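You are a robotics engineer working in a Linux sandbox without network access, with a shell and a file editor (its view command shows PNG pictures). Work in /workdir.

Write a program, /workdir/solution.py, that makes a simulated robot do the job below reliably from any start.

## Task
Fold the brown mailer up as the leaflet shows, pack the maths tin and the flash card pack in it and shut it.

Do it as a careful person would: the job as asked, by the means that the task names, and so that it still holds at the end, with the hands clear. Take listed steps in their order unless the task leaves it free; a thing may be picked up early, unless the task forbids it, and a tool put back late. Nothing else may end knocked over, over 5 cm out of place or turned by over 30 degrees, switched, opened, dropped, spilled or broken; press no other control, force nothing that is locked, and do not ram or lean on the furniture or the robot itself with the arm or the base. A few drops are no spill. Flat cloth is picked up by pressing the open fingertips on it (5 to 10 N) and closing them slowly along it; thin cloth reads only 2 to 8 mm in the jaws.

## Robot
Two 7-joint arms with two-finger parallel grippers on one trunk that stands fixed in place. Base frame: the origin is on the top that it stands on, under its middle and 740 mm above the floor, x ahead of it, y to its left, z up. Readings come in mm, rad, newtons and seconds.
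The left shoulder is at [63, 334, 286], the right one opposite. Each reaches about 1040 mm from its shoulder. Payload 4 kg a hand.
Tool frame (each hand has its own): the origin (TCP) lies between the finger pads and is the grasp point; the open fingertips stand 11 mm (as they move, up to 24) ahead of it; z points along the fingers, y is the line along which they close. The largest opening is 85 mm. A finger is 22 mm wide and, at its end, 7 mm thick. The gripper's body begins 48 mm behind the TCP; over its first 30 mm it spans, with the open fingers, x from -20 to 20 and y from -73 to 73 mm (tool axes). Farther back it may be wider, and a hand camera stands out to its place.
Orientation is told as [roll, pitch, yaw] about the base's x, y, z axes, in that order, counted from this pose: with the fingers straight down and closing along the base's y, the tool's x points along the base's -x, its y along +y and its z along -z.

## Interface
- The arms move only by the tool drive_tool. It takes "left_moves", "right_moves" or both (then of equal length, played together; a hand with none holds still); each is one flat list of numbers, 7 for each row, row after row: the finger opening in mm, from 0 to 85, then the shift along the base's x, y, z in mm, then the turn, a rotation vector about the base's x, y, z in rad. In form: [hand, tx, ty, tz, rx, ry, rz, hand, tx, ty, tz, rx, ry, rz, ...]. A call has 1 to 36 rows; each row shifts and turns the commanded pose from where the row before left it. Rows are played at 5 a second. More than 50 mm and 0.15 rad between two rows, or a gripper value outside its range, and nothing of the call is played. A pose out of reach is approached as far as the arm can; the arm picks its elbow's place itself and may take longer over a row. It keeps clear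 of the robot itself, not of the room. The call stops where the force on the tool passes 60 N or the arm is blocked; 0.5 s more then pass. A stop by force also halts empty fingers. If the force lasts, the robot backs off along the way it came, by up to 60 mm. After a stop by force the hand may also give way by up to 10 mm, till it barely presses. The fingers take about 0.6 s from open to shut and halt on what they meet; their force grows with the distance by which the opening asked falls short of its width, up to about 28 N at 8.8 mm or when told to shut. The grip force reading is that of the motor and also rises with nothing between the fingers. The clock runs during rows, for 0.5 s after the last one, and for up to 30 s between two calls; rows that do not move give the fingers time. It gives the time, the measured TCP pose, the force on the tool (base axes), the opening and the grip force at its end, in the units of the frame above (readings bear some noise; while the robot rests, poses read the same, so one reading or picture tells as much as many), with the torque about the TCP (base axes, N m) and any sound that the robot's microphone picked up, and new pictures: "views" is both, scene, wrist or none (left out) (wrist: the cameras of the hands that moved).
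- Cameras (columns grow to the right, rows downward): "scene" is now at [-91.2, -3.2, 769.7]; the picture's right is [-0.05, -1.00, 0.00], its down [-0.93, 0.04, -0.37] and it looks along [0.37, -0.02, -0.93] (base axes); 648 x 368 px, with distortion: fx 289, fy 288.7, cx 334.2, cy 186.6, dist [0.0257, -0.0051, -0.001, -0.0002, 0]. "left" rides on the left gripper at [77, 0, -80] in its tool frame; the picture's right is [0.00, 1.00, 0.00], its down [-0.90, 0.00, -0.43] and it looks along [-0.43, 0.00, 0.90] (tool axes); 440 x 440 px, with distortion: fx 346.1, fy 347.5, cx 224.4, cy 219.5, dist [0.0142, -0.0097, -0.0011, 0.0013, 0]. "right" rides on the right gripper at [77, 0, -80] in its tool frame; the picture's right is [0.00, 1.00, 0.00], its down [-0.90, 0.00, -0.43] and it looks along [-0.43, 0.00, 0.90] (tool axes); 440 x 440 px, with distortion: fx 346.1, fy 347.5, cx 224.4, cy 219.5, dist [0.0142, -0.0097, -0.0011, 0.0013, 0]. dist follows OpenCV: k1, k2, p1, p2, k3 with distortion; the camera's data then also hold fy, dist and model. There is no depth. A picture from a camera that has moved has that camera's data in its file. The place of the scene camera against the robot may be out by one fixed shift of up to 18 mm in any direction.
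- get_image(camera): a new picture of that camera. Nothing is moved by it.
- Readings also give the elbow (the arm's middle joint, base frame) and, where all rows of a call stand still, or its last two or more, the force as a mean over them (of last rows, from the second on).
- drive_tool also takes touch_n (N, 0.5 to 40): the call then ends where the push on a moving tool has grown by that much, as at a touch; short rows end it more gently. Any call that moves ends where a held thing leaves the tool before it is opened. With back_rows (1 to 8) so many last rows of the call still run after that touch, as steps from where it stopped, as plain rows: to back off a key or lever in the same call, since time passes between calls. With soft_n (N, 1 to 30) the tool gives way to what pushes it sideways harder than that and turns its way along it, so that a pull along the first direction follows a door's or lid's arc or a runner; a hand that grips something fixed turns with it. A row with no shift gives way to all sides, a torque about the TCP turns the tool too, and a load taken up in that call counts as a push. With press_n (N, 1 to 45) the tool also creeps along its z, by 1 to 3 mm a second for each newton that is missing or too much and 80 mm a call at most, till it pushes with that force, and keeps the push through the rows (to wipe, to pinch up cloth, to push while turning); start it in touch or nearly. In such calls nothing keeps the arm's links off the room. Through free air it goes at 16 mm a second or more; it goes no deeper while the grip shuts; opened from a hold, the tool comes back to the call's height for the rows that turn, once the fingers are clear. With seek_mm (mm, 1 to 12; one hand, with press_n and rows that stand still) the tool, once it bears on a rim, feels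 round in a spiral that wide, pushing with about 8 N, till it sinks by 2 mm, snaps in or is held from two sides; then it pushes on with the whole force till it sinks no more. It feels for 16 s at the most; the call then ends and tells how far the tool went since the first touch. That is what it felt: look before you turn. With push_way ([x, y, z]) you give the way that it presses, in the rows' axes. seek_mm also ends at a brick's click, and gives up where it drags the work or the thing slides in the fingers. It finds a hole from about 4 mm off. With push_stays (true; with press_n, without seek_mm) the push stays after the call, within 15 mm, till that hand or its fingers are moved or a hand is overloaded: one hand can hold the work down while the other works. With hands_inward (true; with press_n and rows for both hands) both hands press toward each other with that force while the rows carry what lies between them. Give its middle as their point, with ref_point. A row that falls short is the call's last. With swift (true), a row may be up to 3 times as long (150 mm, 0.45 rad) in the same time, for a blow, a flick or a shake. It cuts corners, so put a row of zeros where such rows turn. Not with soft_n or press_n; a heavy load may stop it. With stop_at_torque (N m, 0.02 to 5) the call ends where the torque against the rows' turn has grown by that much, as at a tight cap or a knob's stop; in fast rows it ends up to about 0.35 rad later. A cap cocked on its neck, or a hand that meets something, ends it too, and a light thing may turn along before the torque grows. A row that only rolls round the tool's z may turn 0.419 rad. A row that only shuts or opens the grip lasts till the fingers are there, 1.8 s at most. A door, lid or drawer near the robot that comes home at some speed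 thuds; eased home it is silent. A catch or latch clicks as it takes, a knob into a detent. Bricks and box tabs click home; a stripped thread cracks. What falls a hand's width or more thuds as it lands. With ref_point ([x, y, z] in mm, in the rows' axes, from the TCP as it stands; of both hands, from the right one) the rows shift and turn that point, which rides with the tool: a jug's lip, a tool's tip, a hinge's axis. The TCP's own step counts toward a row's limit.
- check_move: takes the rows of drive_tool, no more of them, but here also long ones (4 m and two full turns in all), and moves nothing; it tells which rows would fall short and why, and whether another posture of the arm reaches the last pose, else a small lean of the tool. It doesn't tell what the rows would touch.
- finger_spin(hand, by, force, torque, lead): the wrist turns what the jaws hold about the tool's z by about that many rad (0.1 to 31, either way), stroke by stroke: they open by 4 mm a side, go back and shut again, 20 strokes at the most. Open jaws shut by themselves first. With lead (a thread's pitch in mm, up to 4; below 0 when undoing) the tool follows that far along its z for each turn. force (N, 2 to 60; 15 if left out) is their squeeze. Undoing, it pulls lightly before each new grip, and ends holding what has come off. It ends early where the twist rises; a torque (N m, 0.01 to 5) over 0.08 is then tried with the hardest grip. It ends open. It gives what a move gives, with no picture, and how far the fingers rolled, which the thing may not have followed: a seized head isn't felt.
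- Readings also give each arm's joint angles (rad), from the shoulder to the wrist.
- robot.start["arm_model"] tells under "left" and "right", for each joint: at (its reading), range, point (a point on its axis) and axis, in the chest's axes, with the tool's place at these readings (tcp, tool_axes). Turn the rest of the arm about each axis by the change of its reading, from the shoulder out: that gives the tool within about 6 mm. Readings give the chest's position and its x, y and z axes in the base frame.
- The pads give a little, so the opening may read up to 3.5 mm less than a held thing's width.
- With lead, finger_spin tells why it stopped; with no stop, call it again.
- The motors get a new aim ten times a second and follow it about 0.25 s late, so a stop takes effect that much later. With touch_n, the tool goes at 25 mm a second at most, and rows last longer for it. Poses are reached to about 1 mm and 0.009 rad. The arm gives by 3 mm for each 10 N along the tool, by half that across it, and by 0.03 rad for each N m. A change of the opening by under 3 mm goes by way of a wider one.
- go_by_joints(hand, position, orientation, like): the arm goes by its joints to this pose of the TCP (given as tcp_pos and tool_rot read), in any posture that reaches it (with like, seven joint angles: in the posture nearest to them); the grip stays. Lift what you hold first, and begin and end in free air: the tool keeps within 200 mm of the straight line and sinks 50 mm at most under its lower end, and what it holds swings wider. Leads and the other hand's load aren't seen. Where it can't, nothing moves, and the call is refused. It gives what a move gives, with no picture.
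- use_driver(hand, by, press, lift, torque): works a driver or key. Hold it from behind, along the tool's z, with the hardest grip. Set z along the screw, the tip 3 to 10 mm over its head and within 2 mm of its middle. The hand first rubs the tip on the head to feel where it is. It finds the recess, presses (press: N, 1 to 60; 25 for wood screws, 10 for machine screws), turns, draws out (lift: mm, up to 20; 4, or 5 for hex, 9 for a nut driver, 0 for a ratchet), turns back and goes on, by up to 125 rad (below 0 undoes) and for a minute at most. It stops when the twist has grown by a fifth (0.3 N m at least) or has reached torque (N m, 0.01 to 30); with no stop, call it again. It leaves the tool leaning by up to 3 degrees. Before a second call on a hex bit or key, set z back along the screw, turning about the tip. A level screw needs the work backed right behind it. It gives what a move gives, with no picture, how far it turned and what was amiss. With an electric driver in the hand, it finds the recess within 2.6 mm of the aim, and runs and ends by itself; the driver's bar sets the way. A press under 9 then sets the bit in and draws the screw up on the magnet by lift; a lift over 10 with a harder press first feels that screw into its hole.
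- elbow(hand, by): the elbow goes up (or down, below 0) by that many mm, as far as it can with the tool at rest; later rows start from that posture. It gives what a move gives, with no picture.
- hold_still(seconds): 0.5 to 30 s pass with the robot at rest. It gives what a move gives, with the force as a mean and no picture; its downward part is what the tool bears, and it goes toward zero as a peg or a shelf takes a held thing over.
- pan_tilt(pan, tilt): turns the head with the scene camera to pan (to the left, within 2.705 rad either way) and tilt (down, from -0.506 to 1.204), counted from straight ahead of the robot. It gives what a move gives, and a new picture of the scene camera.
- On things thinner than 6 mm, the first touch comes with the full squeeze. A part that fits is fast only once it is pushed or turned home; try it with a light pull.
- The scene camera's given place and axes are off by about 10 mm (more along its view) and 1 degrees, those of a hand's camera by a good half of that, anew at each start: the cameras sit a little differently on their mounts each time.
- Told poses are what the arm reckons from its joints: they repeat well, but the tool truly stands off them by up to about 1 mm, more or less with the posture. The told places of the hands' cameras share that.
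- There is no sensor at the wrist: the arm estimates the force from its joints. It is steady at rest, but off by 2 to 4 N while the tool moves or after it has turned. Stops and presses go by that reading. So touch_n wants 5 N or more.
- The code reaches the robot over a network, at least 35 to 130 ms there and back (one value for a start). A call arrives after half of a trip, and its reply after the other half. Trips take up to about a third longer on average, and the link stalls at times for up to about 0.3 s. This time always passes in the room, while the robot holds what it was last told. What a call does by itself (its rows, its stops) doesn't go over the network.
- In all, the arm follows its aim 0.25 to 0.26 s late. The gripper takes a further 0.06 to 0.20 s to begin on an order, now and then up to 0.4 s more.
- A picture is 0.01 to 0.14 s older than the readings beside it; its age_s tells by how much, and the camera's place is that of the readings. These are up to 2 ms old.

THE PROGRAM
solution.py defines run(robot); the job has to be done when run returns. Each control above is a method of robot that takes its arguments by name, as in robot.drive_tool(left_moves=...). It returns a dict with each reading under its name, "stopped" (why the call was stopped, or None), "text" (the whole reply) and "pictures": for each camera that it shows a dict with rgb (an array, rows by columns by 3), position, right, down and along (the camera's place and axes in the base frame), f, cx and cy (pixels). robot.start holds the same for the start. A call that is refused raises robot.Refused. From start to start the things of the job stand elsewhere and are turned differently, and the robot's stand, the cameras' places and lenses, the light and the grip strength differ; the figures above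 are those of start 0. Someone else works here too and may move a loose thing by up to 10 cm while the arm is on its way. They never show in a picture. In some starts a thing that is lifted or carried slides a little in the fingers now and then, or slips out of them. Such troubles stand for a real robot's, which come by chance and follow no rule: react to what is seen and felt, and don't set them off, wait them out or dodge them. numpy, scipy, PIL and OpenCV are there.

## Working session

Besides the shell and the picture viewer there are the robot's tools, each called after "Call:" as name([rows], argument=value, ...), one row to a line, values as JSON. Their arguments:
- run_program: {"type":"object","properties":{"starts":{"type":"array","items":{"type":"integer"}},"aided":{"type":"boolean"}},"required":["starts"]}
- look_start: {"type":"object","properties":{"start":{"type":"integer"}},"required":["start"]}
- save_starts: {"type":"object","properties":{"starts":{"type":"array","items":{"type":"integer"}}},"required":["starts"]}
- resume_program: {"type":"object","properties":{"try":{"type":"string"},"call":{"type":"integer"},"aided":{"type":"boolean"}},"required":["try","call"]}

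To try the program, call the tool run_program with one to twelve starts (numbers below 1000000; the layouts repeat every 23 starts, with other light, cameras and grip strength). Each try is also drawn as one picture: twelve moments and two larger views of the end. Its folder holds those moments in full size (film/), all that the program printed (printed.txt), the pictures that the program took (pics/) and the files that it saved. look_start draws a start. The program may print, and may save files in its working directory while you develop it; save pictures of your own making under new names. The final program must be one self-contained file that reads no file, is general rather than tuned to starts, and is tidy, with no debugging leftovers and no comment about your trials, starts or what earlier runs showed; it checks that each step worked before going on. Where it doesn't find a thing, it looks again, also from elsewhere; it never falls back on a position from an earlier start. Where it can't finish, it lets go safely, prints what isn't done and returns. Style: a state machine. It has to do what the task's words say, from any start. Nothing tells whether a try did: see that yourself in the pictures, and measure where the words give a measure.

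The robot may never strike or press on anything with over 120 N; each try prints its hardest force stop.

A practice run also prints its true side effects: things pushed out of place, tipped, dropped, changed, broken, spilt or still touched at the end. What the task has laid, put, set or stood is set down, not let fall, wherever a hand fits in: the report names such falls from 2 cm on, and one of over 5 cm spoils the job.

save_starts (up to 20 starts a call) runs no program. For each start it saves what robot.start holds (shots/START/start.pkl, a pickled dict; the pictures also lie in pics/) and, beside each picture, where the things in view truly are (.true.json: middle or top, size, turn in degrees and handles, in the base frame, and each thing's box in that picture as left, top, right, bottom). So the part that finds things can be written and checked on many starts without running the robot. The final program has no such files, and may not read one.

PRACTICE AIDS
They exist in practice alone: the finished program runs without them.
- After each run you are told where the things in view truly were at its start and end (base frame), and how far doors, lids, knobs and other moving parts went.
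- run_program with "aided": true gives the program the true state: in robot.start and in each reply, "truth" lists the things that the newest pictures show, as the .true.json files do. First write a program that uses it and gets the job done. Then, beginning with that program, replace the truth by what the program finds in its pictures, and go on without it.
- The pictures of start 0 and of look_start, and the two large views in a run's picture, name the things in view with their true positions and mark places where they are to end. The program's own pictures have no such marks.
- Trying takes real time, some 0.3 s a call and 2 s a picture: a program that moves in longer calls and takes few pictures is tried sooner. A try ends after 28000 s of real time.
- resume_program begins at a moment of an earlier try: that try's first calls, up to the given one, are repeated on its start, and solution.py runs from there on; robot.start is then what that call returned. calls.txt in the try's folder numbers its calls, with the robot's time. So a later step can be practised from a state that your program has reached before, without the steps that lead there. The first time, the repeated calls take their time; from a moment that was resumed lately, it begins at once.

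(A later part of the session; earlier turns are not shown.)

Call:
run_program(starts=[46,48,49,50,51,52,53,54,55,56,57], aided=true)

```text
start 46: the program ran to its end; ended at 625 s after 330 calls; force stops 0; side effects: none; picture: runs/087_start46/film.png
truly, at the start (base frame, mm): brown mailer middle [183.0, -128.0, 2.0], turned 122.0 degrees; maths tin middle [247.0, -449.0, 9.0], turned -152.0 degrees; brown mailer inside top [179.0, -130.0, 3.0], turned 122.0 degrees; flash card pack middle [71.0, 168.0, 9.0], turned 109.0 degrees; brown mailer front wall middle [266.0, -76.0, 2.0], turned to 0.0 degrees (shut 90.0, open 0.0); brown mailer left front ear middle [336.0, -191.0, 2.0], turned to -0.0 degrees (shut 90.0, open 0.0); brown mailer right front ear middle [193.0, 38.0, 2.0], turned to -0.0 degrees (shut 90.0, open 0.0); brown mailer left outer wall middle [257.0, -247.0, 2.0], turned to 0.0 degrees (shut 90.0, open 0.0); brown mailer left wall top middle [275.0, -276.0, 2.0], turned to 0.0 degrees (shut 90.0, open 0.0); brown mailer left inner wall middle [293.0, -305.0, 2.0], turned to 0.0 degrees (shut 90.0, open 0.0); brown mailer right outer wall middle [109.0, -9.0, 2.0], turned to 0.0 degrees (shut 90.0, open 0.0); brown mailer right wall top middle [90.0, 20.0, 2.0], turned to 0.0 degrees (shut 90.0, open 0.0); brown mailer back wall middle [99.0, -180.0, 2.0], turned to -0.0 degrees (shut 90.0, open 0.0); brown mailer left back ear middle [172.0, -294.0, 2.0], turned to 0.0 degrees (shut 90.0, open 0.0); brown mailer right inner wall middle [72.0, 50.0, 2.0], turned to 0.0 degrees (shut 90.0, open 0.0); brown mailer right back ear middle [29.0, -65.0, 2.0], turned to 0.0 degrees (shut 90.0, open 0.0)
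truly, at the end (base frame, mm): brown mailer middle [229.0, 1.0, 2.0], turned 54.0 degrees; brown mailer right wall top middle [292.0, 85.0, 65.0], turned to 89.2 degrees (shut 90.0, open 0.0); brown mailer right outer wall middle [294.0, 88.0, 33.0], turned to 89.5 degrees (shut 90.0, open 0.0); brown mailer right inner wall middle [289.0, 82.0, 34.0], turned to 90.1 degrees (shut 90.0, open 0.0); brown mailer right front ear middle [323.0, 62.0, 34.0], turned to 89.5 degrees (shut 90.0, open 0.0); brown mailer right lid wing middle [283.0, 75.0, 43.0], turned to 103.2 degrees (shut 90.0, open 0.0); brown mailer front wall middle [285.0, -41.0, 33.0], turned to 84.6 degrees (shut 90.0, open 0.0); brown mailer tuck flap middle [280.0, -37.0, 39.0], turned to 88.8 degrees (shut 90.0, open 0.0); brown mailer left front ear middle [199.0, -108.0, 34.0], turned to 89.5 degrees (shut 90.0, open 0.0); brown mailer left wall top middle [167.0, -84.0, 65.0], turned to 89.6 degrees (shut 90.0, open 0.0); brown mailer lid middle [227.0, 2.0, 66.0], turned to 89.8 degrees (shut 90.0, open 0.0); brown mailer left lid wing middle [174.0, -74.0, 43.0], turned to 101.1 degrees (shut 90.0, open 0.0); brown mailer left outer wall middle [165.0, -87.0, 33.0], turned to 89.5 degrees (shut 90.0, open 0.0); brown mailer back wall middle [175.0, 40.0, 33.0], turned to 89.1 degrees (shut 90.0, open 0.0)
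truly, parts that move: brown mailer front wall turns from 90 (shut) to 0 (open) degrees: 0 at the start, 0 to 90 on the way, 84.6 at the end; brown mailer left front ear turns from 90 (shut) to 0 (open) degrees: -0 at the start, -0 to 153 on the way, 89.5 at the end; brown mailer right front ear turns from 90 (shut) to 0 (open) degrees: -0 at the start, -0 to 151.9 on the way, 89.5 at the end; brown mailer left outer wall turns from 90 (shut) to 0 (open) degrees: 0 at the start, 0 to 90.4 on the way, 89.5 at the end; brown mailer left wall top turns from 90 (shut) to 0 (open) degrees: 0 at the start, 0 to 99 on the way, 89.6 at the end; brown mailer left inner wall turns from 90 (shut) to 0 (open) degrees: 0 at the start, 0 to 109.7 on the way, 89.7 at the end; brown mailer right outer wall turns from 90 (shut) to 0 (open) degrees: 0 at the start, 0 to 90.1 on the way, 89.5 at the end; brown mailer right wall top turns from 90 (shut) to 0 (open) degrees: 0 at the start, 0 to 94.1 on the way, 89.2 at the end
The mailer is folded, packed and shut.

start 48: the program ran to its end; ended at 587 s after 309 calls; force stops 0; side effects: none; picture: runs/087_start48/film.png
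truly, at the start (base frame, mm): brown mailer middle [272.0, 168.0, 2.0], turned 78.0 degrees; maths tin middle [133.0, -154.0, 9.0], turned 113.0 degrees; brown mailer inside top [268.0, 169.0, 3.0], turned 78.0 degrees; flash card pack middle [221.0, 508.0, 9.0], turned 16.0 degrees; brown mailer left front ear middle [339.0, 16.0, 2.0], turned to -0.0 degrees (shut 90.0, open 0.0); brown mailer front wall middle [368.0, 148.0, 2.0], turned to 0.0 degrees (shut 90.0, open 0.0); brown mailer left outer wall middle [243.0, 31.0, 2.0], turned to 0.0 degrees (shut 90.0, open 0.0); brown mailer left wall top middle [236.0, -3.0, 2.0], turned to 0.0 degrees (shut 90.0, open 0.0); brown mailer left inner wall middle [229.0, -37.0, 2.0], turned to 0.0 degrees (shut 90.0, open 0.0); brown mailer left back ear middle [150.0, 56.0, 2.0], turned to 0.0 degrees (shut 90.0, open 0.0); brown mailer right front ear middle [394.0, 280.0, 2.0], turned to -0.0 degrees (shut 90.0, open 0.0); brown mailer back wall middle [176.0, 188.0, 2.0], turned to -0.0 degrees (shut 90.0, open 0.0); brown mailer right inner wall middle [315.0, 373.0, 2.0], turned to 0.0 degrees (shut 90.0, open 0.0); brown mailer right wall top middle [308.0, 339.0, 2.0], turned to 0.0 degrees (shut 90.0, open 0.0); brown mailer right outer wall middle [301.0, 305.0, 2.0], turned to 0.0 degrees (shut 90.0, open 0.0); brown mailer left lid wing middle [55.0, 90.0, 2.0], turned to 0.0 degrees (shut 90.0, open 0.0)
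truly, at the end (base frame, mm): brown mailer middle [235.0, 1.0, 2.0], turned 54.0 degrees; brown mailer right wall top middle [297.0, 87.0, 64.0], turned to 92.8 degrees (shut 90.0, open 0.0); brown mailer right outer wall middle [299.0, 89.0, 33.0], turned to 89.5 degrees (shut 90.0, open 0.0); brown mailer right lid wing middle [288.0, 76.0, 43.0], turned to 103.2 degrees (shut 90.0, open 0.0); brown mailer right inner wall middle [295.0, 84.0, 33.0], turned to 86.5 degrees (shut 90.0, open 0.0); brown mailer right front ear middle [329.0, 64.0, 34.0], turned to 89.5 degrees (shut 90.0, open 0.0); brown mailer tuck flap middle [286.0, -35.0, 40.0], turned to 88.3 degrees (shut 90.0, open 0.0); brown mailer front wall middle [292.0, -39.0, 33.0], turned to 85.1 degrees (shut 90.0, open 0.0); brown mailer left front ear middle [206.0, -107.0, 34.0], turned to 89.5 degrees (shut 90.0, open 0.0); brown mailer left wall top middle [174.0, -84.0, 64.0], turned to 93.2 degrees (shut 90.0, open 0.0); brown mailer lid middle [233.0, 3.0, 66.0], turned to 90.1 degrees (shut 90.0, open 0.0); brown mailer left lid wing middle [180.0, -73.0, 43.0], turned to 101.1 degrees (shut 90.0, open 0.0); brown mailer left inner wall middle [176.0, -81.0, 33.0], turned to 86.1 degrees (shut 90.0, open 0.0); brown mailer left outer wall middle [172.0, -87.0, 33.0], turned to 89.6 degrees (shut 90.0, open 0.0); brown mailer back wall middle [181.0, 41.0, 33.0], turned to 88.2 degrees (shut 90.0, open 0.0)
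truly, parts that move: brown mailer left front ear turns from 90 (shut) to 0 (open) degrees: -0 at the start, -0 to 149.5 on the way, 89.5 at the end; brown mailer front wall turns from 90 (shut) to 0 (open) degrees: 0 at the start, 0 to 90 on the way, 85.1 at the end; brown mailer left outer wall turns from 90 (shut) to 0 (open) degrees: 0 at the start, -0.1 to 90.4 on the way, 89.6 at the end; brown mailer left wall top turns from 90 (shut) to 0 (open) degrees: 0 at the start, 0 to 98.2 on the way, 93.2 at the end; brown mailer left inner wall turns from 90 (shut) to 0 (open) degrees: 0 at the start, 0 to 109.3 on the way, 86.1 at the end; brown mailer left back ear turns from 90 (shut) to 0 (open) degrees: 0 at the start, 0 to 149.1 on the way, 89.6 at the end; brown mailer right front ear turns from 90 (shut) to 0 (open) degrees: -0 at the start, -0 to 153.6 on the way, 89.5 at the end; brown mailer back wall turns from 90 (shut) to 0 (open) degrees: -0 at the start, -0 to 134 on the way, 88.2 at the end
The mailer is folded, packed and shut.

start 49: the program ran to its end; ended at 626 s after 325 calls; force stops 0; side effects: none; picture: runs/087_start49/film.png
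truly, at the start (base frame, mm): brown mailer middle [257.0, 50.0, 2.0], turned 107.0 degrees; maths tin middle [205.0, -326.0, 9.0], turned -59.0 degrees; brown mailer inside top [253.0, 49.0, 3.0], turned 107.0 degrees; flash card pack middle [205.0, 343.0, 9.0], turned 14.0 degrees; brown mailer right front ear middle [310.0, 207.0, 2.0], turned to -0.0 degrees (shut 90.0, open 0.0); brown mailer left front ear middle [389.0, -50.0, 2.0], turned to -0.0 degrees (shut 90.0, open 0.0); brown mailer left inner wall middle [318.0, -150.0, 2.0], turned to 0.0 degrees (shut 90.0, open 0.0); brown mailer left wall top middle [308.0, -117.0, 2.0], turned to 0.0 degrees (shut 90.0, open 0.0); brown mailer left outer wall middle [298.0, -84.0, 2.0], turned to 0.0 degrees (shut 90.0, open 0.0); brown mailer front wall middle [350.0, 79.0, 2.0], turned to 0.0 degrees (shut 90.0, open 0.0); brown mailer right wall top middle [205.0, 217.0, 2.0], turned to 0.0 degrees (shut 90.0, open 0.0); brown mailer right outer wall middle [216.0, 184.0, 2.0], turned to 0.0 degrees (shut 90.0, open 0.0); brown mailer right inner wall middle [195.0, 250.0, 2.0], turned to 0.0 degrees (shut 90.0, open 0.0); brown mailer left back ear middle [204.0, -107.0, 2.0], turned to 0.0 degrees (shut 90.0, open 0.0); brown mailer back wall middle [163.0, 21.0, 2.0], turned to -0.0 degrees (shut 90.0, open 0.0); brown mailer right back ear middle [125.0, 150.0, 2.0], turned to 0.0 degrees (shut 90.0, open 0.0)
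truly, at the end (base frame, mm): brown mailer middle [231.0, 2.0, 2.0], turned 54.0 degrees; brown mailer right wall top middle [292.0, 88.0, 64.0], turned to 91.9 degrees (shut 90.0, open 0.0); brown mailer right outer wall middle [294.0, 90.0, 33.0], turned to 89.5 degrees (shut 90.0, open 0.0); brown mailer right front ear middle [324.0, 65.0, 34.0], turned to 89.5 degrees (shut 90.0, open 0.0); brown mailer right lid wing middle [284.0, 77.0, 44.0], turned to 103.1 degrees (shut 90.0, open 0.0); brown mailer right inner wall middle [290.0, 85.0, 33.0], turned to 87.5 degrees (shut 90.0, open 0.0); brown mailer tuck flap middle [282.0, -35.0, 40.0], turned to 88.6 degrees (shut 90.0, open 0.0); brown mailer front wall middle [287.0, -38.0, 33.0], turned to 85.0 degrees (shut 90.0, open 0.0); brown mailer left front ear middle [201.0, -106.0, 34.0], turned to 89.5 degrees (shut 90.0, open 0.0); brown mailer left wall top middle [169.0, -83.0, 64.0], turned to 92.8 degrees (shut 90.0, open 0.0); brown mailer lid middle [228.0, 4.0, 66.0], turned to 89.8 degrees (shut 90.0, open 0.0); brown mailer left lid wing middle [176.0, -72.0, 43.0], turned to 101.6 degrees (shut 90.0, open 0.0); brown mailer left inner wall middle [172.0, -80.0, 33.0], turned to 86.5 degrees (shut 90.0, open 0.0); brown mailer left outer wall middle [167.0, -86.0, 33.0], turned to 89.5 degrees (shut 90.0, open 0.0); brown mailer back wall middle [176.0, 41.0, 33.0], turned to 88.4 degrees (shut 90.0, open 0.0)
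truly, parts that move: brown mailer right front ear turns from 90 (shut) to 0 (open) degrees: -0 at the start, -0 to 152.4 on the way, 89.5 at the end; brown mailer left front ear turns from 90 (shut) to 0 (open) degrees: -0 at the start, -0 to 150.7 on the way, 89.5 at the end; brown mailer left inner wall turns from 90 (shut) to 0 (open) degrees: 0 at the start, 0 to 109.4 on the way, 86.5 at the end; brown mailer left wall top turns from 90 (shut) to 0 (open) degrees: 0 at the start, 0 to 98.2 on the way, 92.8 at the end; brown mailer left outer wall turns from 90 (shut) to 0 (open) degrees: 0 at the start, 0 to 90.4 on the way, 89.5 at the end; brown mailer front wall turns from 90 (shut) to 0 (open) degrees: 0 at the start, 0 to 90.3 on the way, 85 at the end; brown mailer right wall top turns from 90 (shut) to 0 (open) degrees: 0 at the start, 0 to 97.4 on the way, 91.9 at the end; brown mailer right outer wall turns from 90 (shut) to 0 (open) degrees: 0 at the start, 0 to 90.4 on the way, 89.5 at the end
The mailer is folded, packed and shut.

start 50: the program ran to its end; ended at 645 s after 328 calls; force stops 0; side effects: none; picture: runs/087_start50/film.png
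truly, at the start (base frame, mm): brown mailer middle [196.0, -13.0, 2.0], turned 78.0 degrees; maths tin middle [194.0, -336.0, 9.0], turned -101.0 degrees; brown mailer inside top [192.0, -12.0, 3.0], turned 78.0 degrees; flash card pack middle [193.0, 400.0, 9.0], turned -164.0 degrees; brown mailer left front ear middle [263.0, -165.0, 2.0], turned to -0.0 degrees (shut 90.0, open 0.0); brown mailer front wall middle [292.0, -33.0, 2.0], turned to 0.0 degrees (shut 90.0, open 0.0); brown mailer right front ear middle [319.0, 99.0, 2.0], turned to -0.0 degrees (shut 90.0, open 0.0); brown mailer right inner wall middle [240.0, 192.0, 2.0], turned to 0.0 degrees (shut 90.0, open 0.0); brown mailer right wall top middle [232.0, 158.0, 2.0], turned to 0.0 degrees (shut 90.0, open 0.0); brown mailer left outer wall middle [167.0, -150.0, 2.0], turned to 0.0 degrees (shut 90.0, open 0.0); brown mailer left wall top middle [160.0, -184.0, 2.0], turned to 0.0 degrees (shut 90.0, open 0.0); brown mailer left inner wall middle [153.0, -218.0, 2.0], turned to 0.0 degrees (shut 90.0, open 0.0); brown mailer right outer wall middle [225.0, 124.0, 2.0], turned to 0.0 degrees (shut 90.0, open 0.0)
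truly, at the end (base frame, mm): brown mailer middle [223.0, 5.0, 2.0], turned 53.0 degrees; brown mailer right wall top middle [286.0, 89.0, 65.0], turned to 90.3 degrees (shut 90.0, open 0.0); brown mailer right outer wall middle [288.0, 92.0, 33.0], turned to 89.6 degrees (shut 90.0, open 0.0); brown mailer right front ear middle [318.0, 65.0, 34.0], turned to 89.5 degrees (shut 90.0, open 0.0); brown mailer right inner wall middle [284.0, 86.0, 33.0], turned to 89.0 degrees (shut 90.0, open 0.0); brown mailer right lid wing middle [278.0, 78.0, 43.0], turned to 103.2 degrees (shut 90.0, open 0.0); brown mailer front wall middle [279.0, -37.0, 33.0], turned to 84.7 degrees (shut 90.0, open 0.0); brown mailer tuck flap middle [274.0, -33.0, 39.0], turned to 89.7 degrees (shut 90.0, open 0.0); brown mailer left front ear middle [192.0, -103.0, 34.0], turned to 89.5 degrees (shut 90.0, open 0.0); brown mailer left wall top middle [161.0, -80.0, 65.0], turned to 90.4 degrees (shut 90.0, open 0.0); brown mailer lid middle [222.0, 6.0, 66.0], turned to 89.0 degrees (shut 90.0, open 0.0); brown mailer left lid wing middle [169.0, -70.0, 43.0], turned to 101.6 degrees (shut 90.0, open 0.0); brown mailer left inner wall middle [163.0, -77.0, 33.0], turned to 88.9 degrees (shut 90.0, open 0.0); brown mailer left outer wall middle [159.0, -82.0, 33.0], turned to 89.6 degrees (shut 90.0, open 0.0); brown mailer back wall middle [170.0, 44.0, 33.0], turned to 89.9 degrees (shut 90.0, open 0.0)
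truly, parts that move: brown mailer left front ear turns from 90 (shut) to 0 (open) degrees: -0 at the start, -0 to 153 on the way, 89.5 at the end; brown mailer front wall turns from 90 (shut) to 0 (open) degrees: 0 at the start, 0 to 90 on the way, 84.7 at the end; brown mailer right front ear turns from 90 (shut) to 0 (open) degrees: -0 at the start, -0 to 151.5 on the way, 89.5 at the end; brown mailer right inner wall turns from 90 (shut) to 0 (open) degrees: 0 at the start, 0 to 107.8 on the way, 89 at the end; brown mailer right wall top turns from 90 (shut) to 0 (open) degrees: 0 at the start, 0 to 95.3 on the way, 90.3 at the end; brown mailer left outer wall turns from 90 (shut) to 0 (open) degrees: 0 at the start, 0 to 90.4 on the way, 89.6 at the end; brown mailer left wall top turns from 90 (shut) to 0 (open) degrees: 0 at the start, 0 to 99.2 on the way, 90.4 at the end; brown mailer left inner wall turns from 90 (shut) to 0 (open) degrees: 0 at the start, 0 to 109.1 on the way, 88.9 at the end
The mailer is folded, packed and shut.

start 51: the program ran to its end; ended at 600 s after 307 calls; force stops 0; side effects: none; picture: runs/087_start51/film.png
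truly, at the start (base frame, mm): brown mailer middle [256.0, 94.0, 2.0], turned 65.0 degrees; maths tin middle [249.0, -199.0, 9.0], turned -146.0 degrees; brown mailer inside top [253.0, 96.0, 3.0], turned 65.0 degrees; flash card pack middle [254.0, 473.0, 9.0], turned -67.0 degrees; brown mailer front wall middle [345.0, 53.0, 2.0], turned to 0.0 degrees (shut 90.0, open 0.0); brown mailer left front ear middle [286.0, -69.0, 2.0], turned to -0.0 degrees (shut 90.0, open 0.0); brown mailer left outer wall middle [196.0, -32.0, 2.0], turned to 0.0 degrees (shut 90.0, open 0.0); brown mailer right front ear middle [401.0, 175.0, 2.0], turned to -0.0 degrees (shut 90.0, open 0.0); brown mailer left wall top middle [181.0, -64.0, 2.0], turned to 0.0 degrees (shut 90.0, open 0.0); brown mailer left inner wall middle [167.0, -95.0, 2.0], turned to 0.0 degrees (shut 90.0, open 0.0); brown mailer right outer wall middle [316.0, 221.0, 2.0], turned to 0.0 degrees (shut 90.0, open 0.0); brown mailer back wall middle [168.0, 136.0, 2.0], turned to -0.0 degrees (shut 90.0, open 0.0); brown mailer right inner wall middle [346.0, 283.0, 2.0], turned to 0.0 degrees (shut 90.0, open 0.0); brown mailer right wall top middle [331.0, 252.0, 2.0], turned to 0.0 degrees (shut 90.0, open 0.0); brown mailer left back ear middle [111.0, 14.0, 2.0], turned to 0.0 degrees (shut 90.0, open 0.0); brown mailer right back ear middle [227.0, 258.0, 2.0], turned to 0.0 degrees (shut 90.0, open 0.0)
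truly, at the end (base frame, mm): brown mailer middle [234.0, -1.0, 2.0], turned 53.0 degrees; brown mailer right wall top middle [297.0, 83.0, 65.0], turned to 89.6 degrees (shut 90.0, open 0.0); brown mailer right outer wall middle [299.0, 85.0, 33.0], turned to 89.5 degrees (shut 90.0, open 0.0); brown mailer right inner wall middle [295.0, 80.0, 34.0], turned to 89.7 degrees (shut 90.0, open 0.0); brown mailer right lid wing middle [288.0, 73.0, 43.0], turned to 103.2 degrees (shut 90.0, open 0.0); brown mailer right front ear middle [329.0, 59.0, 34.0], turned to 89.5 degrees (shut 90.0, open 0.0); brown mailer front wall middle [289.0, -43.0, 33.0], turned to 85.1 degrees (shut 90.0, open 0.0); brown mailer tuck flap middle [284.0, -39.0, 40.0], turned to 88.5 degrees (shut 90.0, open 0.0); brown mailer left front ear middle [202.0, -109.0, 34.0], turned to 89.5 degrees (shut 90.0, open 0.0); brown mailer left wall top middle [171.0, -85.0, 64.0], turned to 93.2 degrees (shut 90.0, open 0.0); brown mailer lid middle [232.0, 1.0, 66.0], turned to 90.0 degrees (shut 90.0, open 0.0); brown mailer left lid wing middle [178.0, -74.0, 43.0], turned to 101.2 degrees (shut 90.0, open 0.0); brown mailer left inner wall middle [173.0, -82.0, 33.0], turned to 86.1 degrees (shut 90.0, open 0.0); brown mailer left outer wall middle [169.0, -88.0, 33.0], turned to 89.6 degrees (shut 90.0, open 0.0); brown mailer back wall middle [180.0, 39.0, 33.0], turned to 88.6 degrees (shut 90.0, open 0.0)
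truly, parts that move: brown mailer front wall turns from 90 (shut) to 0 (open) degrees: 0 at the start, 0 to 90.3 on the way, 85.1 at the end; brown mailer left front ear turns from 90 (shut) to 0 (open) degrees: -0 at the start, -0 to 151.3 on the way, 89.5 at the end; brown mailer left outer wall turns from 90 (shut) to 0 (open) degrees: 0 at the start, 0 to 90.4 on the way, 89.6 at the end; brown mailer right front ear turns from 90 (shut) to 0 (open) degrees: -0 at the start, -0 to 152.2 on the way, 89.5 at the end; brown mailer left wall top turns from 90 (shut) to 0 (open) degrees: 0 at the start, 0 to 99 on the way, 93.2 at the end; brown mailer left inner wall turns from 90 (shut) to 0 (open) degrees: 0 at the start, 0 to 108.9 on the way, 86.1 at the end; brown mailer right outer wall turns from 90 (shut) to 0 (open) degrees: 0 at the start, 0 to 90.4 on the way, 89.5 at the end; brown mailer back wall turns from 90 (shut) to 0 (open) degrees: -0 at the start, -0 to 134.5 on the way, 88.6 at the end
The mailer is folded, packed and shut.

start 52: the program ran to its end; ended at 604 s after 290 calls; force stops 0; side effects: none; picture: runs/087_start52/film.png
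truly, at the start (base frame, mm): brown mailer middle [211.0, 50.0, 2.0], turned 96.0 degrees; maths tin middle [217.0, -380.0, 9.0], turned 85.0 degrees; brown mailer inside top [207.0, 49.0, 3.0], turned 96.0 degrees; flash card pack middle [216.0, 397.0, 9.0], turned -144.0 degrees; brown mailer left front ear middle [320.0, -75.0, 2.0], turned to -0.0 degrees (shut 90.0, open 0.0); brown mailer right front ear middle [294.0, 193.0, 2.0], turned to -0.0 degrees (shut 90.0, open 0.0); brown mailer front wall middle [308.0, 59.0, 2.0], turned to 0.0 degrees (shut 90.0, open 0.0); brown mailer left outer wall middle [224.0, -90.0, 2.0], turned to 0.0 degrees (shut 90.0, open 0.0); brown mailer left wall top middle [228.0, -124.0, 2.0], turned to 0.0 degrees (shut 90.0, open 0.0); brown mailer left inner wall middle [231.0, -158.0, 2.0], turned to 0.0 degrees (shut 90.0, open 0.0); brown mailer right inner wall middle [191.0, 258.0, 2.0], turned to 0.0 degrees (shut 90.0, open 0.0); brown mailer right wall top middle [194.0, 224.0, 2.0], turned to 0.0 degrees (shut 90.0, open 0.0); brown mailer right outer wall middle [198.0, 189.0, 2.0], turned to 0.0 degrees (shut 90.0, open 0.0); brown mailer left back ear middle [128.0, -94.0, 2.0], turned to 0.0 degrees (shut 90.0, open 0.0); brown mailer back wall middle [113.0, 40.0, 2.0], turned to -0.0 degrees (shut 90.0, open 0.0)
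truly, at the end (base frame, mm): brown mailer middle [225.0, 1.0, 2.0], turned 53.0 degrees; brown mailer right wall top middle [288.0, 86.0, 65.0], turned to 90.1 degrees (shut 90.0, open 0.0); brown mailer right outer wall middle [290.0, 88.0, 33.0], turned to 89.6 degrees (shut 90.0, open 0.0); brown mailer right front ear middle [320.0, 62.0, 34.0], turned to 89.5 degrees (shut 90.0, open 0.0); brown mailer right inner wall middle [286.0, 83.0, 33.0], turned to 89.2 degrees (shut 90.0, open 0.0); brown mailer right lid wing middle [281.0, 74.0, 43.0], turned to 103.2 degrees (shut 90.0, open 0.0); brown mailer tuck flap middle [276.0, -37.0, 39.0], turned to 90.2 degrees (shut 90.0, open 0.0); brown mailer front wall middle [280.0, -40.0, 33.0], turned to 85.1 degrees (shut 90.0, open 0.0); brown mailer left front ear middle [193.0, -106.0, 34.0], turned to 89.5 degrees (shut 90.0, open 0.0); brown mailer left wall top middle [162.0, -83.0, 64.0], turned to 93.6 degrees (shut 90.0, open 0.0); brown mailer lid middle [224.0, 2.0, 66.0], turned to 88.7 degrees (shut 90.0, open 0.0); brown mailer left lid wing middle [170.0, -73.0, 43.0], turned to 101.2 degrees (shut 90.0, open 0.0); brown mailer left inner wall middle [164.0, -80.0, 33.0], turned to 85.7 degrees (shut 90.0, open 0.0); brown mailer left outer wall middle [160.0, -85.0, 33.0], turned to 89.6 degrees (shut 90.0, open 0.0); brown mailer back wall middle [172.0, 41.0, 33.0], turned to 90.2 degrees (shut 90.0, open 0.0)
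truly, parts that move: brown mailer left front ear turns from 90 (shut) to 0 (open) degrees: -0 at the start, -0 to 151.7 on the way, 89.5 at the end; brown mailer right front ear turns from 90 (shut) to 0 (open) degrees: -0 at the start, -0 to 151.2 on the way, 89.5 at the end; brown mailer front wall turns from 90 (shut) to 0 (open) degrees: 0 at the start, 0 to 90.4 on the way, 85.1 at the end; brown mailer left outer wall turns from 90 (shut) to 0 (open) degrees: 0 at the start, 0 to 90.4 on the way, 89.6 at the end; brown mailer left wall top turns from 90 (shut) to 0 (open) degrees: 0 at the start, 0 to 99.1 on the way, 93.6 at the end; brown mailer left inner wall turns from 90 (shut) to 0 (open) degrees: 0 at the start, 0 to 106.3 on the way, 85.7 at the end; brown mailer right inner wall turns from 90 (shut) to 0 (open) degrees: 0 at the start, 0 to 103.6 on the way, 89.2 at the end; brown mailer right wall top turns from 90 (shut) to 0 (open) degrees: 0 at the start, 0 to 97.8 on the way, 90.1 at the end
The mailer is folded, packed and shut.

start 53: the program ran to its end; ended at 722 s after 376 calls; force stops 0; side effects: none; picture: runs/087_start53/film.png
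truly, at the start (base frame, mm): brown mailer middle [158.0, 3.0, 2.0], turned 106.0 degrees; maths tin middle [240.0, -347.0, 9.0], turned 147.0 degrees; brown mailer inside top [154.0, 2.0, 3.0], turned 106.0 degrees; flash card pack middle [207.0, 407.0, 9.0], turned -49.0 degrees; brown mailer left front ear middle [289.0, -99.0, 2.0], turned to -0.0 degrees (shut 90.0, open 0.0); brown mailer left inner wall middle [217.0, -198.0, 2.0], turned to 0.0 degrees (shut 90.0, open 0.0); brown mailer right front ear middle [213.0, 160.0, 2.0], turned to -0.0 degrees (shut 90.0, open 0.0); brown mailer left wall top middle [207.0, -165.0, 2.0], turned to 0.0 degrees (shut 90.0, open 0.0); brown mailer front wall middle [252.0, 30.0, 2.0], turned to 0.0 degrees (shut 90.0, open 0.0); brown mailer left outer wall middle [197.0, -131.0, 2.0], turned to 0.0 degrees (shut 90.0, open 0.0)
truly, at the end (base frame, mm): brown mailer middle [228.0, 3.0, 2.0], turned 54.0 degrees; brown mailer right wall top middle [290.0, 89.0, 65.0], turned to 90.0 degrees (shut 90.0, open 0.0); brown mailer right outer wall middle [292.0, 91.0, 33.0], turned to 89.6 degrees (shut 90.0, open 0.0); brown mailer right front ear middle [322.0, 66.0, 34.0], turned to 89.5 degrees (shut 90.0, open 0.0); brown mailer right inner wall middle [288.0, 86.0, 34.0], turned to 89.3 degrees (shut 90.0, open 0.0); brown mailer right lid wing middle [282.0, 77.0, 43.0], turned to 103.2 degrees (shut 90.0, open 0.0); brown mailer tuck flap middle [280.0, -34.0, 40.0], turned to 90.0 degrees (shut 90.0, open 0.0); brown mailer front wall middle [285.0, -37.0, 33.0], turned to 85.1 degrees (shut 90.0, open 0.0); brown mailer left front ear middle [199.0, -105.0, 34.0], turned to 89.5 degrees (shut 90.0, open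 0.0); brown mailer left wall top middle [167.0, -82.0, 64.0], turned to 93.7 degrees (shut 90.0, open 0.0); brown mailer lid middle [227.0, 4.0, 66.0], turned to 88.7 degrees (shut 90.0, open 0.0); brown mailer left lid wing middle [175.0, -72.0, 43.0], turned to 101.3 degrees (shut 90.0, open 0.0); brown mailer left inner wall middle [169.0, -79.0, 33.0], turned to 85.7 degrees (shut 90.0, open 0.0); brown mailer left outer wall middle [165.0, -85.0, 33.0], turned to 89.6 degrees (shut 90.0, open 0.0); brown mailer back wall middle [174.0, 42.0, 33.0], turned to 89.9 degrees (shut 90.0, open 0.0)
truly, parts that move: brown mailer left front ear turns from 90 (shut) to 0 (open) degrees: -0 at the start, -0 to 152.2 on the way, 89.5 at the end; brown mailer left inner wall turns from 90 (shut) to 0 (open) degrees: 0 at the start, 0 to 109.7 on the way, 85.7 at the end; brown mailer right front ear turns from 90 (shut) to 0 (open) degrees: -0 at the start, -0 to 152.6 on the way, 89.5 at the end; brown mailer left wall top turns from 90 (shut) to 0 (open) degrees: 0 at the start, 0 to 99.2 on the way, 93.7 at the end; brown mailer front wall turns from 90 (shut) to 0 (open) degrees: 0 at the start, 0 to 90.3 on the way, 85.1 at the end; brown mailer left outer wall turns from 90 (shut) to 0 (open) degrees: 0 at the start, 0 to 90.4 on the way, 89.6 at the end; brown mailer right outer wall turns from 90 (shut) to 0 (open) degrees: 0 at the start, 0 to 90.4 on the way, 89.6 at the end; brown mailer right wall top turns from 90 (shut) to 0 (open) degrees: 0 at the start, 0 to 97.9 on the way, 90 at the end
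Could not pack the flash cards: the flash card pack is not under the hand
Could not pack the flash cards: stopped in row 8 (left hand): the held thing left the tool; the commanded pose is now the measured one
The mailer is folded, packed and shut.

start 54: the program ran to its end; ended at 591 s after 308 calls; force stops 0; side effects: none; picture: runs/087_start54/film.png
truly, at the start (base frame, mm): brown mailer middle [257.0, -74.0, 2.0], turned 87.0 degrees; maths tin middle [307.0, -410.0, 9.0], turned 103.0 degrees; brown mailer inside top [253.0, -74.0, 3.0], turned 87.0 degrees; flash card pack middle [168.0, 232.0, 9.0], turned 145.0 degrees; brown mailer left front ear middle [346.0, -214.0, 2.0], turned to -0.0 degrees (shut 90.0, open 0.0); brown mailer left inner wall middle [245.0, -283.0, 2.0], turned to 0.0 degrees (shut 90.0, open 0.0); brown mailer left wall top middle [247.0, -249.0, 2.0], turned to 0.0 degrees (shut 90.0, open 0.0); brown mailer left outer wall middle [249.0, -214.0, 2.0], turned to 0.0 degrees (shut 90.0, open 0.0); brown mailer right front ear middle [362.0, 55.0, 2.0], turned to -0.0 degrees (shut 90.0, open 0.0); brown mailer front wall middle [355.0, -80.0, 2.0], turned to 0.0 degrees (shut 90.0, open 0.0); brown mailer left back ear middle [153.0, -203.0, 2.0], turned to 0.0 degrees (shut 90.0, open 0.0); brown mailer right outer wall middle [266.0, 66.0, 2.0], turned to 0.0 degrees (shut 90.0, open 0.0); brown mailer right wall top middle [268.0, 100.0, 2.0], turned to 0.0 degrees (shut 90.0, open 0.0)
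truly, at the end (base frame, mm): brown mailer middle [229.0, 4.0, 2.0], turned 54.0 degrees; brown mailer right wall top middle [291.0, 89.0, 65.0], turned to 89.9 degrees (shut 90.0, open 0.0); brown mailer right outer wall middle [292.0, 91.0, 33.0], turned to 89.6 degrees (shut 90.0, open 0.0); brown mailer right front ear middle [322.0, 65.0, 34.0], turned to 89.5 degrees (shut 90.0, open 0.0); brown mailer right lid wing middle [283.0, 78.0, 44.0], turned to 103.2 degrees (shut 90.0, open 0.0); brown mailer right inner wall middle [288.0, 86.0, 34.0], turned to 89.5 degrees (shut 90.0, open 0.0); brown mailer tuck flap middle [280.0, -34.0, 40.0], turned to 90.0 degrees (shut 90.0, open 0.0); brown mailer front wall middle [285.0, -37.0, 33.0], turned to 84.7 degrees (shut 90.0, open 0.0); brown mailer left front ear middle [199.0, -105.0, 34.0], turned to 89.5 degrees (shut 90.0, open 0.0); brown mailer left wall top middle [167.0, -82.0, 65.0], turned to 90.9 degrees (shut 90.0, open 0.0); brown mailer lid middle [227.0, 5.0, 67.0], turned to 88.6 degrees (shut 90.0, open 0.0); brown mailer left lid wing middle [175.0, -71.0, 44.0], turned to 101.2 degrees (shut 90.0, open 0.0); brown mailer left inner wall middle [169.0, -79.0, 33.0], turned to 88.5 degrees (shut 90.0, open 0.0); brown mailer left outer wall middle [165.0, -84.0, 33.0], turned to 89.5 degrees (shut 90.0, open 0.0); brown mailer back wall middle [175.0, 43.0, 33.0], turned to 89.6 degrees (shut 90.0, open 0.0)
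truly, parts that move: brown mailer left front ear turns from 90 (shut) to 0 (open) degrees: -0 at the start, -0 to 150.9 on the way, 89.5 at the end; brown mailer left inner wall turns from 90 (shut) to 0 (open) degrees: 0 at the start, 0 to 109 on the way, 88.5 at the end; brown mailer left wall top turns from 90 (shut) to 0 (open) degrees: 0 at the start, 0 to 98.3 on the way, 90.9 at the end; brown mailer left outer wall turns from 90 (shut) to 0 (open) degrees: 0 at the start, 0 to 90.4 on the way, 89.5 at the end; brown mailer right front ear turns from 90 (shut) to 0 (open) degrees: -0 at the start, -0 to 151.9 on the way, 89.5 at the end; brown mailer front wall turns from 90 (shut) to 0 (open) degrees: 0 at the start, 0 to 90.2 on the way, 84.7 at the end; brown mailer left back ear turns from 90 (shut) to 0 (open) degrees: 0 at the start, -0.1 to 143.6 on the way, 89.6 at the end; brown mailer right outer wall turns from 90 (shut) to 0 (open) degrees: 0 at the start, 0 to 90.4 on the way, 89.6 at the end
The mailer is folded, packed and shut.

start 55: the program ran to its end; ended at 645 s after 327 calls; force stops 0; side effects: none; picture: runs/087_start55/film.png
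truly, at the start (base frame, mm): brown mailer middle [167.0, -82.0, 2.0], turned 101.0 degrees; maths tin middle [177.0, -522.0, 9.0], turned 64.0 degrees; brown mailer inside top [163.0, -82.0, 3.0], turned 101.0 degrees; flash card pack middle [74.0, 208.0, 9.0], turned -142.0 degrees; brown mailer front wall middle [263.0, -63.0, 2.0], turned to 0.0 degrees (shut 90.0, open 0.0); brown mailer left front ear middle [288.0, -195.0, 2.0], turned to -0.0 degrees (shut 90.0, open 0.0); brown mailer right front ear middle [236.0, 69.0, 2.0], turned to -0.0 degrees (shut 90.0, open 0.0); brown mailer left outer wall middle [194.0, -219.0, 2.0], turned to 0.0 degrees (shut 90.0, open 0.0); brown mailer right outer wall middle [140.0, 56.0, 2.0], turned to 0.0 degrees (shut 90.0, open 0.0); brown mailer left wall top middle [201.0, -253.0, 2.0], turned to 0.0 degrees (shut 90.0, open 0.0); brown mailer right wall top middle [133.0, 90.0, 2.0], turned to 0.0 degrees (shut 90.0, open 0.0); brown mailer left inner wall middle [207.0, -287.0, 2.0], turned to 0.0 degrees (shut 90.0, open 0.0); brown mailer right inner wall middle [126.0, 124.0, 2.0], turned to 0.0 degrees (shut 90.0, open 0.0); brown mailer back wall middle [70.0, -101.0, 2.0], turned to -0.0 degrees (shut 90.0, open 0.0); brown mailer left back ear middle [98.0, -233.0, 2.0], turned to 0.0 degrees (shut 90.0, open 0.0); brown mailer right back ear middle [46.0, 32.0, 2.0], turned to 0.0 degrees (shut 90.0, open 0.0)
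truly, at the end (base frame, mm): brown mailer middle [212.0, 3.0, 2.0], turned 54.0 degrees; brown mailer right wall top middle [273.0, 88.0, 65.0], turned to 90.0 degrees (shut 90.0, open 0.0); brown mailer right outer wall middle [275.0, 91.0, 33.0], turned to 89.5 degrees (shut 90.0, open 0.0); brown mailer right front ear middle [305.0, 65.0, 34.0], turned to 89.5 degrees (shut 90.0, open 0.0); brown mailer right inner wall middle [271.0, 85.0, 34.0], turned to 89.3 degrees (shut 90.0, open 0.0); brown mailer right lid wing middle [264.0, 78.0, 43.0], turned to 103.2 degrees (shut 90.0, open 0.0); brown mailer front wall middle [268.0, -38.0, 33.0], turned to 84.7 degrees (shut 90.0, open 0.0); brown mailer tuck flap middle [263.0, -34.0, 40.0], turned to 88.2 degrees (shut 90.0, open 0.0); brown mailer left front ear middle [182.0, -106.0, 34.0], turned to 89.5 degrees (shut 90.0, open 0.0); brown mailer left wall top middle [150.0, -83.0, 65.0], turned to 89.9 degrees (shut 90.0, open 0.0); brown mailer lid middle [209.0, 5.0, 66.0], turned to 90.3 degrees (shut 90.0, open 0.0); brown mailer left lid wing middle [157.0, -71.0, 43.0], turned to 101.8 degrees (shut 90.0, open 0.0); brown mailer left outer wall middle [148.0, -86.0, 33.0], turned to 89.5 degrees (shut 90.0, open 0.0); brown mailer back wall middle [157.0, 42.0, 33.0], turned to 88.3 degrees (shut 90.0, open 0.0)
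truly, parts that move: brown mailer front wall turns from 90 (shut) to 0 (open) degrees: 0 at the start, 0 to 89.9 on the way, 84.7 at the end; brown mailer left front ear turns from 90 (shut) to 0 (open) degrees: -0 at the start, -0 to 152.7 on the way, 89.5 at the end; brown mailer right front ear turns from 90 (shut) to 0 (open) degrees: -0 at the start, -0 to 151.8 on the way, 89.5 at the end; brown mailer left outer wall turns from 90 (shut) to 0 (open) degrees: 0 at the start, 0 to 90.4 on the way, 89.5 at the end; brown mailer right outer wall turns from 90 (shut) to 0 (open) degrees: 0 at the start, 0 to 90.4 on the way, 89.5 at the end; brown mailer left wall top turns from 90 (shut) to 0 (open) degrees: 0 at the start, 0 to 99.4 on the way, 89.9 at the end; brown mailer right wall top turns from 90 (shut) to 0 (open) degrees: 0 at the start, 0 to 93.8 on the way, 90 at the end; brown mailer left inner wall turns from 90 (shut) to 0 (open) degrees: 0 at the start, 0 to 109.2 on the way, 89.4 at the end
The mailer is folded, packed and shut.

start 56: the program ran to its end; ended at 624 s after 310 calls; force stops 0; side effects: none; picture: runs/087_start56/film.png
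truly, at the start (base frame, mm): brown mailer middle [147.0, 118.0, 2.0], turned 81.0 degrees; maths tin middle [7.0, -119.0, 9.0], turned 150.0 degrees; brown mailer inside top [143.0, 119.0, 3.0], turned 81.0 degrees; flash card pack middle [218.0, 460.0, 9.0], turned -151.0 degrees; brown mailer front wall middle [244.0, 102.0, 2.0], turned to 0.0 degrees (shut 90.0, open 0.0); brown mailer left front ear middle [221.0, -31.0, 2.0], turned to -0.0 degrees (shut 90.0, open 0.0); brown mailer right front ear middle [265.0, 235.0, 2.0], turned to -0.0 degrees (shut 90.0, open 0.0); brown mailer left outer wall middle [125.0, -20.0, 2.0], turned to 0.0 degrees (shut 90.0, open 0.0); brown mailer left wall top middle [119.0, -55.0, 2.0], turned to 0.0 degrees (shut 90.0, open 0.0); brown mailer left inner wall middle [113.0, -89.0, 2.0], turned to 0.0 degrees (shut 90.0, open 0.0); brown mailer right inner wall middle [182.0, 324.0, 2.0], turned to 0.0 degrees (shut 90.0, open 0.0); brown mailer right outer wall middle [170.0, 256.0, 2.0], turned to 0.0 degrees (shut 90.0, open 0.0); brown mailer right wall top middle [176.0, 290.0, 2.0], turned to 0.0 degrees (shut 90.0, open 0.0); brown mailer back wall middle [51.0, 134.0, 2.0], turned to -0.0 degrees (shut 90.0, open 0.0)
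truly, at the end (base frame, mm): brown mailer middle [225.0, 5.0, 2.0], turned 53.0 degrees; brown mailer right wall top middle [289.0, 88.0, 64.0], turned to 92.4 degrees (shut 90.0, open 0.0); brown mailer right outer wall middle [291.0, 91.0, 33.0], turned to 89.6 degrees (shut 90.0, open 0.0); brown mailer right front ear middle [320.0, 64.0, 34.0], turned to 89.5 degrees (shut 90.0, open 0.0); brown mailer right inner wall middle [287.0, 85.0, 33.0], turned to 87.0 degrees (shut 90.0, open 0.0); brown mailer right lid wing middle [281.0, 77.0, 43.0], turned to 103.2 degrees (shut 90.0, open 0.0); brown mailer front wall middle [280.0, -37.0, 33.0], turned to 85.0 degrees (shut 90.0, open 0.0); brown mailer tuck flap middle [276.0, -34.0, 39.0], turned to 90.0 degrees (shut 90.0, open 0.0); brown mailer left front ear middle [193.0, -102.0, 34.0], turned to 89.5 degrees (shut 90.0, open 0.0); brown mailer left wall top middle [161.0, -79.0, 64.0], turned to 92.9 degrees (shut 90.0, open 0.0); brown mailer lid middle [224.0, 6.0, 66.0], turned to 88.8 degrees (shut 90.0, open 0.0); brown mailer left lid wing middle [170.0, -69.0, 43.0], turned to 101.5 degrees (shut 90.0, open 0.0); brown mailer left inner wall middle [164.0, -76.0, 33.0], turned to 86.4 degrees (shut 90.0, open 0.0); brown mailer left outer wall middle [159.0, -81.0, 33.0], turned to 89.6 degrees (shut 90.0, open 0.0); brown mailer back wall middle [172.0, 45.0, 33.0], turned to 90.1 degrees (shut 90.0, open 0.0)
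truly, parts that move: brown mailer front wall turns from 90 (shut) to 0 (open) degrees: 0 at the start, 0 to 90.2 on the way, 85 at the end; brown mailer left front ear turns from 90 (shut) to 0 (open) degrees: -0 at the start, -0 to 151 on the way, 89.5 at the end; brown mailer right front ear turns from 90 (shut) to 0 (open) degrees: -0 at the start, -0 to 149.9 on the way, 89.5 at the end; brown mailer left outer wall turns from 90 (shut) to 0 (open) degrees: 0 at the start, 0 to 90.4 on the way, 89.6 at the end; brown mailer left wall top turns from 90 (shut) to 0 (open) degrees: 0 at the start, 0 to 98.6 on the way, 92.9 at the end; brown mailer left inner wall turns from 90 (shut) to 0 (open) degrees: 0 at the start, 0 to 109.6 on the way, 86.4 at the end; brown mailer right inner wall turns from 90 (shut) to 0 (open) degrees: 0 at the start, 0 to 109.7 on the way, 87 at the end; brown mailer right outer wall turns from 90 (shut) to 0 (open) degrees: 0 at the start, 0 to 90.2 on the way, 89.6 at the end
The mailer is folded, packed and shut.

start 57: the program ran to its end; ended at 657 s after 345 calls; force stops 0; side effects: none; picture: runs/087_start57/film.png
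truly, at the start (base frame, mm): brown mailer middle [140.0, 35.0, 2.0], turned 85.0 degrees; maths tin middle [235.0, -346.0, 9.0], turned 144.0 degrees; brown mailer inside top [136.0, 35.0, 3.0], turned 85.0 degrees; flash card pack middle [189.0, 441.0, 9.0], turned -34.0 degrees; brown mailer front wall middle [238.0, 27.0, 2.0], turned to 0.0 degrees (shut 90.0, open 0.0); brown mailer left front ear middle [226.0, -107.0, 2.0], turned to -0.0 degrees (shut 90.0, open 0.0); brown mailer right front ear middle [248.0, 161.0, 2.0], turned to -0.0 degrees (shut 90.0, open 0.0); brown mailer left outer wall middle [129.0, -105.0, 2.0], turned to 0.0 degrees (shut 90.0, open 0.0); brown mailer left wall top middle [126.0, -139.0, 2.0], turned to 0.0 degrees (shut 90.0, open 0.0); brown mailer left inner wall middle [123.0, -173.0, 2.0], turned to 0.0 degrees (shut 90.0, open 0.0)
truly, at the end (base frame, mm): brown mailer middle [220.0, 4.0, 2.0], turned 52.0 degrees; brown mailer right wall top middle [284.0, 87.0, 65.0], turned to 89.4 degrees (shut 90.0, open 0.0); brown mailer right outer wall middle [286.0, 90.0, 33.0], turned to 89.5 degrees (shut 90.0, open 0.0); brown mailer right front ear middle [316.0, 63.0, 34.0], turned to 89.5 degrees (shut 90.0, open 0.0); brown mailer right inner wall middle [282.0, 84.0, 34.0], turned to 90.0 degrees (shut 90.0, open 0.0); brown mailer right lid wing middle [275.0, 77.0, 42.0], turned to 103.2 degrees (shut 90.0, open 0.0); brown mailer front wall middle [275.0, -39.0, 33.0], turned to 84.7 degrees (shut 90.0, open 0.0); brown mailer tuck flap middle [270.0, -35.0, 38.0], turned to 88.3 degrees (shut 90.0, open 0.0); brown mailer left front ear middle [187.0, -104.0, 34.0], turned to 89.5 degrees (shut 90.0,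 open 0.0); brown mailer left wall top middle [156.0, -80.0, 65.0], turned to 90.7 degrees (shut 90.0, open 0.0); brown mailer lid middle [218.0, 5.0, 65.0], turned to 90.5 degrees (shut 90.0, open 0.0); brown mailer left lid wing middle [163.0, -69.0, 42.0], turned to 101.4 degrees (shut 90.0, open 0.0); brown mailer left inner wall middle [158.0, -77.0, 33.0], turned to 88.6 degrees (shut 90.0, open 0.0); brown mailer left outer wall middle [154.0, -82.0, 33.0], turned to 89.5 degrees (shut 90.0, open 0.0); brown mailer back wall middle [167.0, 45.0, 33.0], turned to 88.9 degrees (shut 90.0, open 0.0)
truly, parts that move: brown mailer front wall turns from 90 (shut) to 0 (open) degrees: 0 at the start, 0 to 90.2 on the way, 84.7 at the end; brown mailer left front ear turns from 90 (shut) to 0 (open) degrees: -0 at the start, -0 to 152.6 on the way, 89.5 at the end; brown mailer right front ear turns from 90 (shut) to 0 (open) degrees: -0 at the start, -0 to 149.9 on the way, 89.5 at the end; brown mailer left outer wall turns from 90 (shut) to 0 (open) degrees: 0 at the start, 0 to 90.4 on the way, 89.5 at the end; brown mailer left wall top turns from 90 (shut) to 0 (open) degrees: 0 at the start, 0 to 99.1 on the way, 90.7 at the end; brown mailer left inner wall turns from 90 (shut) to 0 (open) degrees: 0 at the start, 0 to 107.1 on the way, 88.6 at the end; brown mailer right outer wall turns from 90 (shut) to 0 (open) degrees: 0 at the start, 0 to 90.3 on the way, 89.5 at the end; brown mailer right wall top turns from 90 (shut) to 0 (open) degrees: 0 at the start, 0 to 95.9 on the way, 89.4 at the end
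Could not pack the flash cards: the flash card pack has slipped out of the fingers
The mailer is folded, packed and shut.
```

```bash
cd /workdir; for d in runs/087_*; do echo "## $d"; grep -E '!!|rot off' $d/log.txt | cut -c1-130; grep -E 'click|thud' $d/log.txt | awk '{printf "%s %s | ", $1, $5} END{print ""}'; grep -E 'thud' $d/log.txt | cut -c1-50; for n in maths flash; do grep "MOVED.* $n" $d/log.txt | tail -1 | cut -c1-100; done; done
```

```text
## runs/087_start46
177 !! roll_wall:1178 stopped in row 3 (left hand): the held thing left the tool; th
309 !! fold_tuck:1421 stopped in row 11 (right hand): the held thing left the tool; 
322 !! shut:1463 stopped in row 3 (right hand): the held thing left the tool; t
169 squeeze:1242 | 204 squeeze:1242 | 
305 MOVED fold_tuck:1417 maths 237,7,12,-125,0 > 234,6,12,-125,0
323 MOVED shut:1463 flash 227,1,29,54,0 > 232,-2,29,53,0
## runs/087_start48
174 !! roll_wall:1178 stopped in row 3 (left hand): the held thing left the tool; th
301 !! shut:1463 stopped in row 4 (right hand): the held thing left the tool; t
166 squeeze:1242 | 202 squeeze:1242 | 
292 MOVED shut:1453 maths 238,4,12,-125,0 > 234,3,12,-125,0
302 MOVED shut:1463 flash 235,1,29,-126,0 > 238,-1,29,-125,0
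## runs/087_start49
174 !! roll_wall:1178 stopped in row 3 (left hand): the held thing left the tool; th
166 squeeze:1242 | 201 squeeze:1242 | 
302 MOVED fold_tuck:1417 maths 229,11,12,55,0 > 228,9,12,54,0
318 MOVED shut:1463 flash 222,5,29,-127,0 > 227,2,29,-127,0
## runs/087_start50
162 !! squeeze:1230 stopped in row 2 (right hand): the held thing left the tool; t
176 !! roll_wall:1178 stopped in row 3 (left hand): the held thing left the tool; th
168 squeeze:1242 | 203 squeeze:1242 | 
305 MOVED fold_tuck:1417 maths 224,15,12,57,0 > 222,12,12,55,0
321 MOVED shut:1463 flash 213,8,29,54,0 > 217,5,29,54,0
## runs/087_start51
197 !! squeeze:1230 stopped in row 3 (left hand): the held thing left the tool; th
165 squeeze:1242 | 200 squeeze:1242 | 
284 MOVED fold_tuck:1417 maths 240,3,12,-125,0 > 237,4,12,-126,0
300 MOVED shut:1463 flash 233,-2,29,54,0 > 239,-6,29,53,0
## runs/087_start52
157 !! roll_wall:1178 stopped in row 3 (left hand): the held thing left the tool; th
282 !! shut:1463 stopped in row 4 (right hand): the held thing left the tool; t
149 squeeze:1242 | 184 squeeze:1242 | 
273 MOVED shut:1453 maths 224,4,12,54,0 > 219,3,12,54,0
283 MOVED shut:1463 flash 221,4,29,55,0 > 226,1,29,54,0
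## runs/087_start53
174 !! roll_wall:1178 stopped in row 3 (left hand): the held thing left the tool; th
275 !! shift:1313 stopped in row 8 (left hand): the held thing left the tool; th
368 !! shut:1463 stopped in row 3 (right hand): the held thing left the tool; t
166 squeeze:1242 | 201 squeeze:1242 | 
352 MOVED fold_tuck:1417 maths 236,11,12,-124,0 > 233,10,12,-125,0
369 MOVED shut:1463 flash 224,6,29,-125,0 > 229,3,29,-126,0
## runs/087_start54
174 !! roll_wall:1178 stopped in row 3 (left hand): the held thing left the tool; th
166 squeeze:1242 | 201 squeeze:1242 | 
288 MOVED fold_tuck:1420 maths 229,6,12,-126,0 > 227,5,12,-127,0
301 MOVED shut:1463 flash 223,1,29,53,0 > 228,-2,29,53,0
## runs/087_start55
174 !! roll_wall:1178 stopped in row 3 (left hand): the held thing left the tool; th
308 !! fold_wing:1405 stopped in row 3 (right hand): the held thing left the tool; t
166 squeeze:1242 | 201 squeeze:1242 | 
308 MOVED fold_wing:1405 maths 212,5,12,-127,0 > 210,7,12,-126,0
320 MOVED shut:1463 flash 203,4,29,54,0 > 208,1,29,54,0
## runs/087_start56
162 !! wipe_over:1219 stopped in row 20 (right hand): the held thing left the tool; 
176 !! roll_wall:1178 stopped in row 3 (left hand): the held thing left the tool; th
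289 !! fold_tuck:1421 stopped in row 11 (right hand): the held thing left the tool; 
302 !! shut:1463 stopped in row 4 (right hand): the held thing left the tool; t
168 squeeze:1242 | 203 squeeze:1242 | 
293 MOVED shut:1453 maths 225,4,12,53,0 > 221,3,12,53,0
303 MOVED shut:1463 flash 221,4,29,54,0 > 225,2,29,53,0
## runs/087_start57
174 !! roll_wall:1178 stopped in row 3 (left hand): the held thing left the tool; th
325 !! fold_tuck:1421 stopped in row 11 (right hand): the held thing left the tool; 
166 squeeze:1242 | 201 squeeze:1242 | 
329 MOVED shut:1453 maths 218,8,12,-128,0 > 214,7,12,-128,0
338 MOVED shut:1463 flash 213,7,29,-128,0 > 217,4,29,-128,0
```

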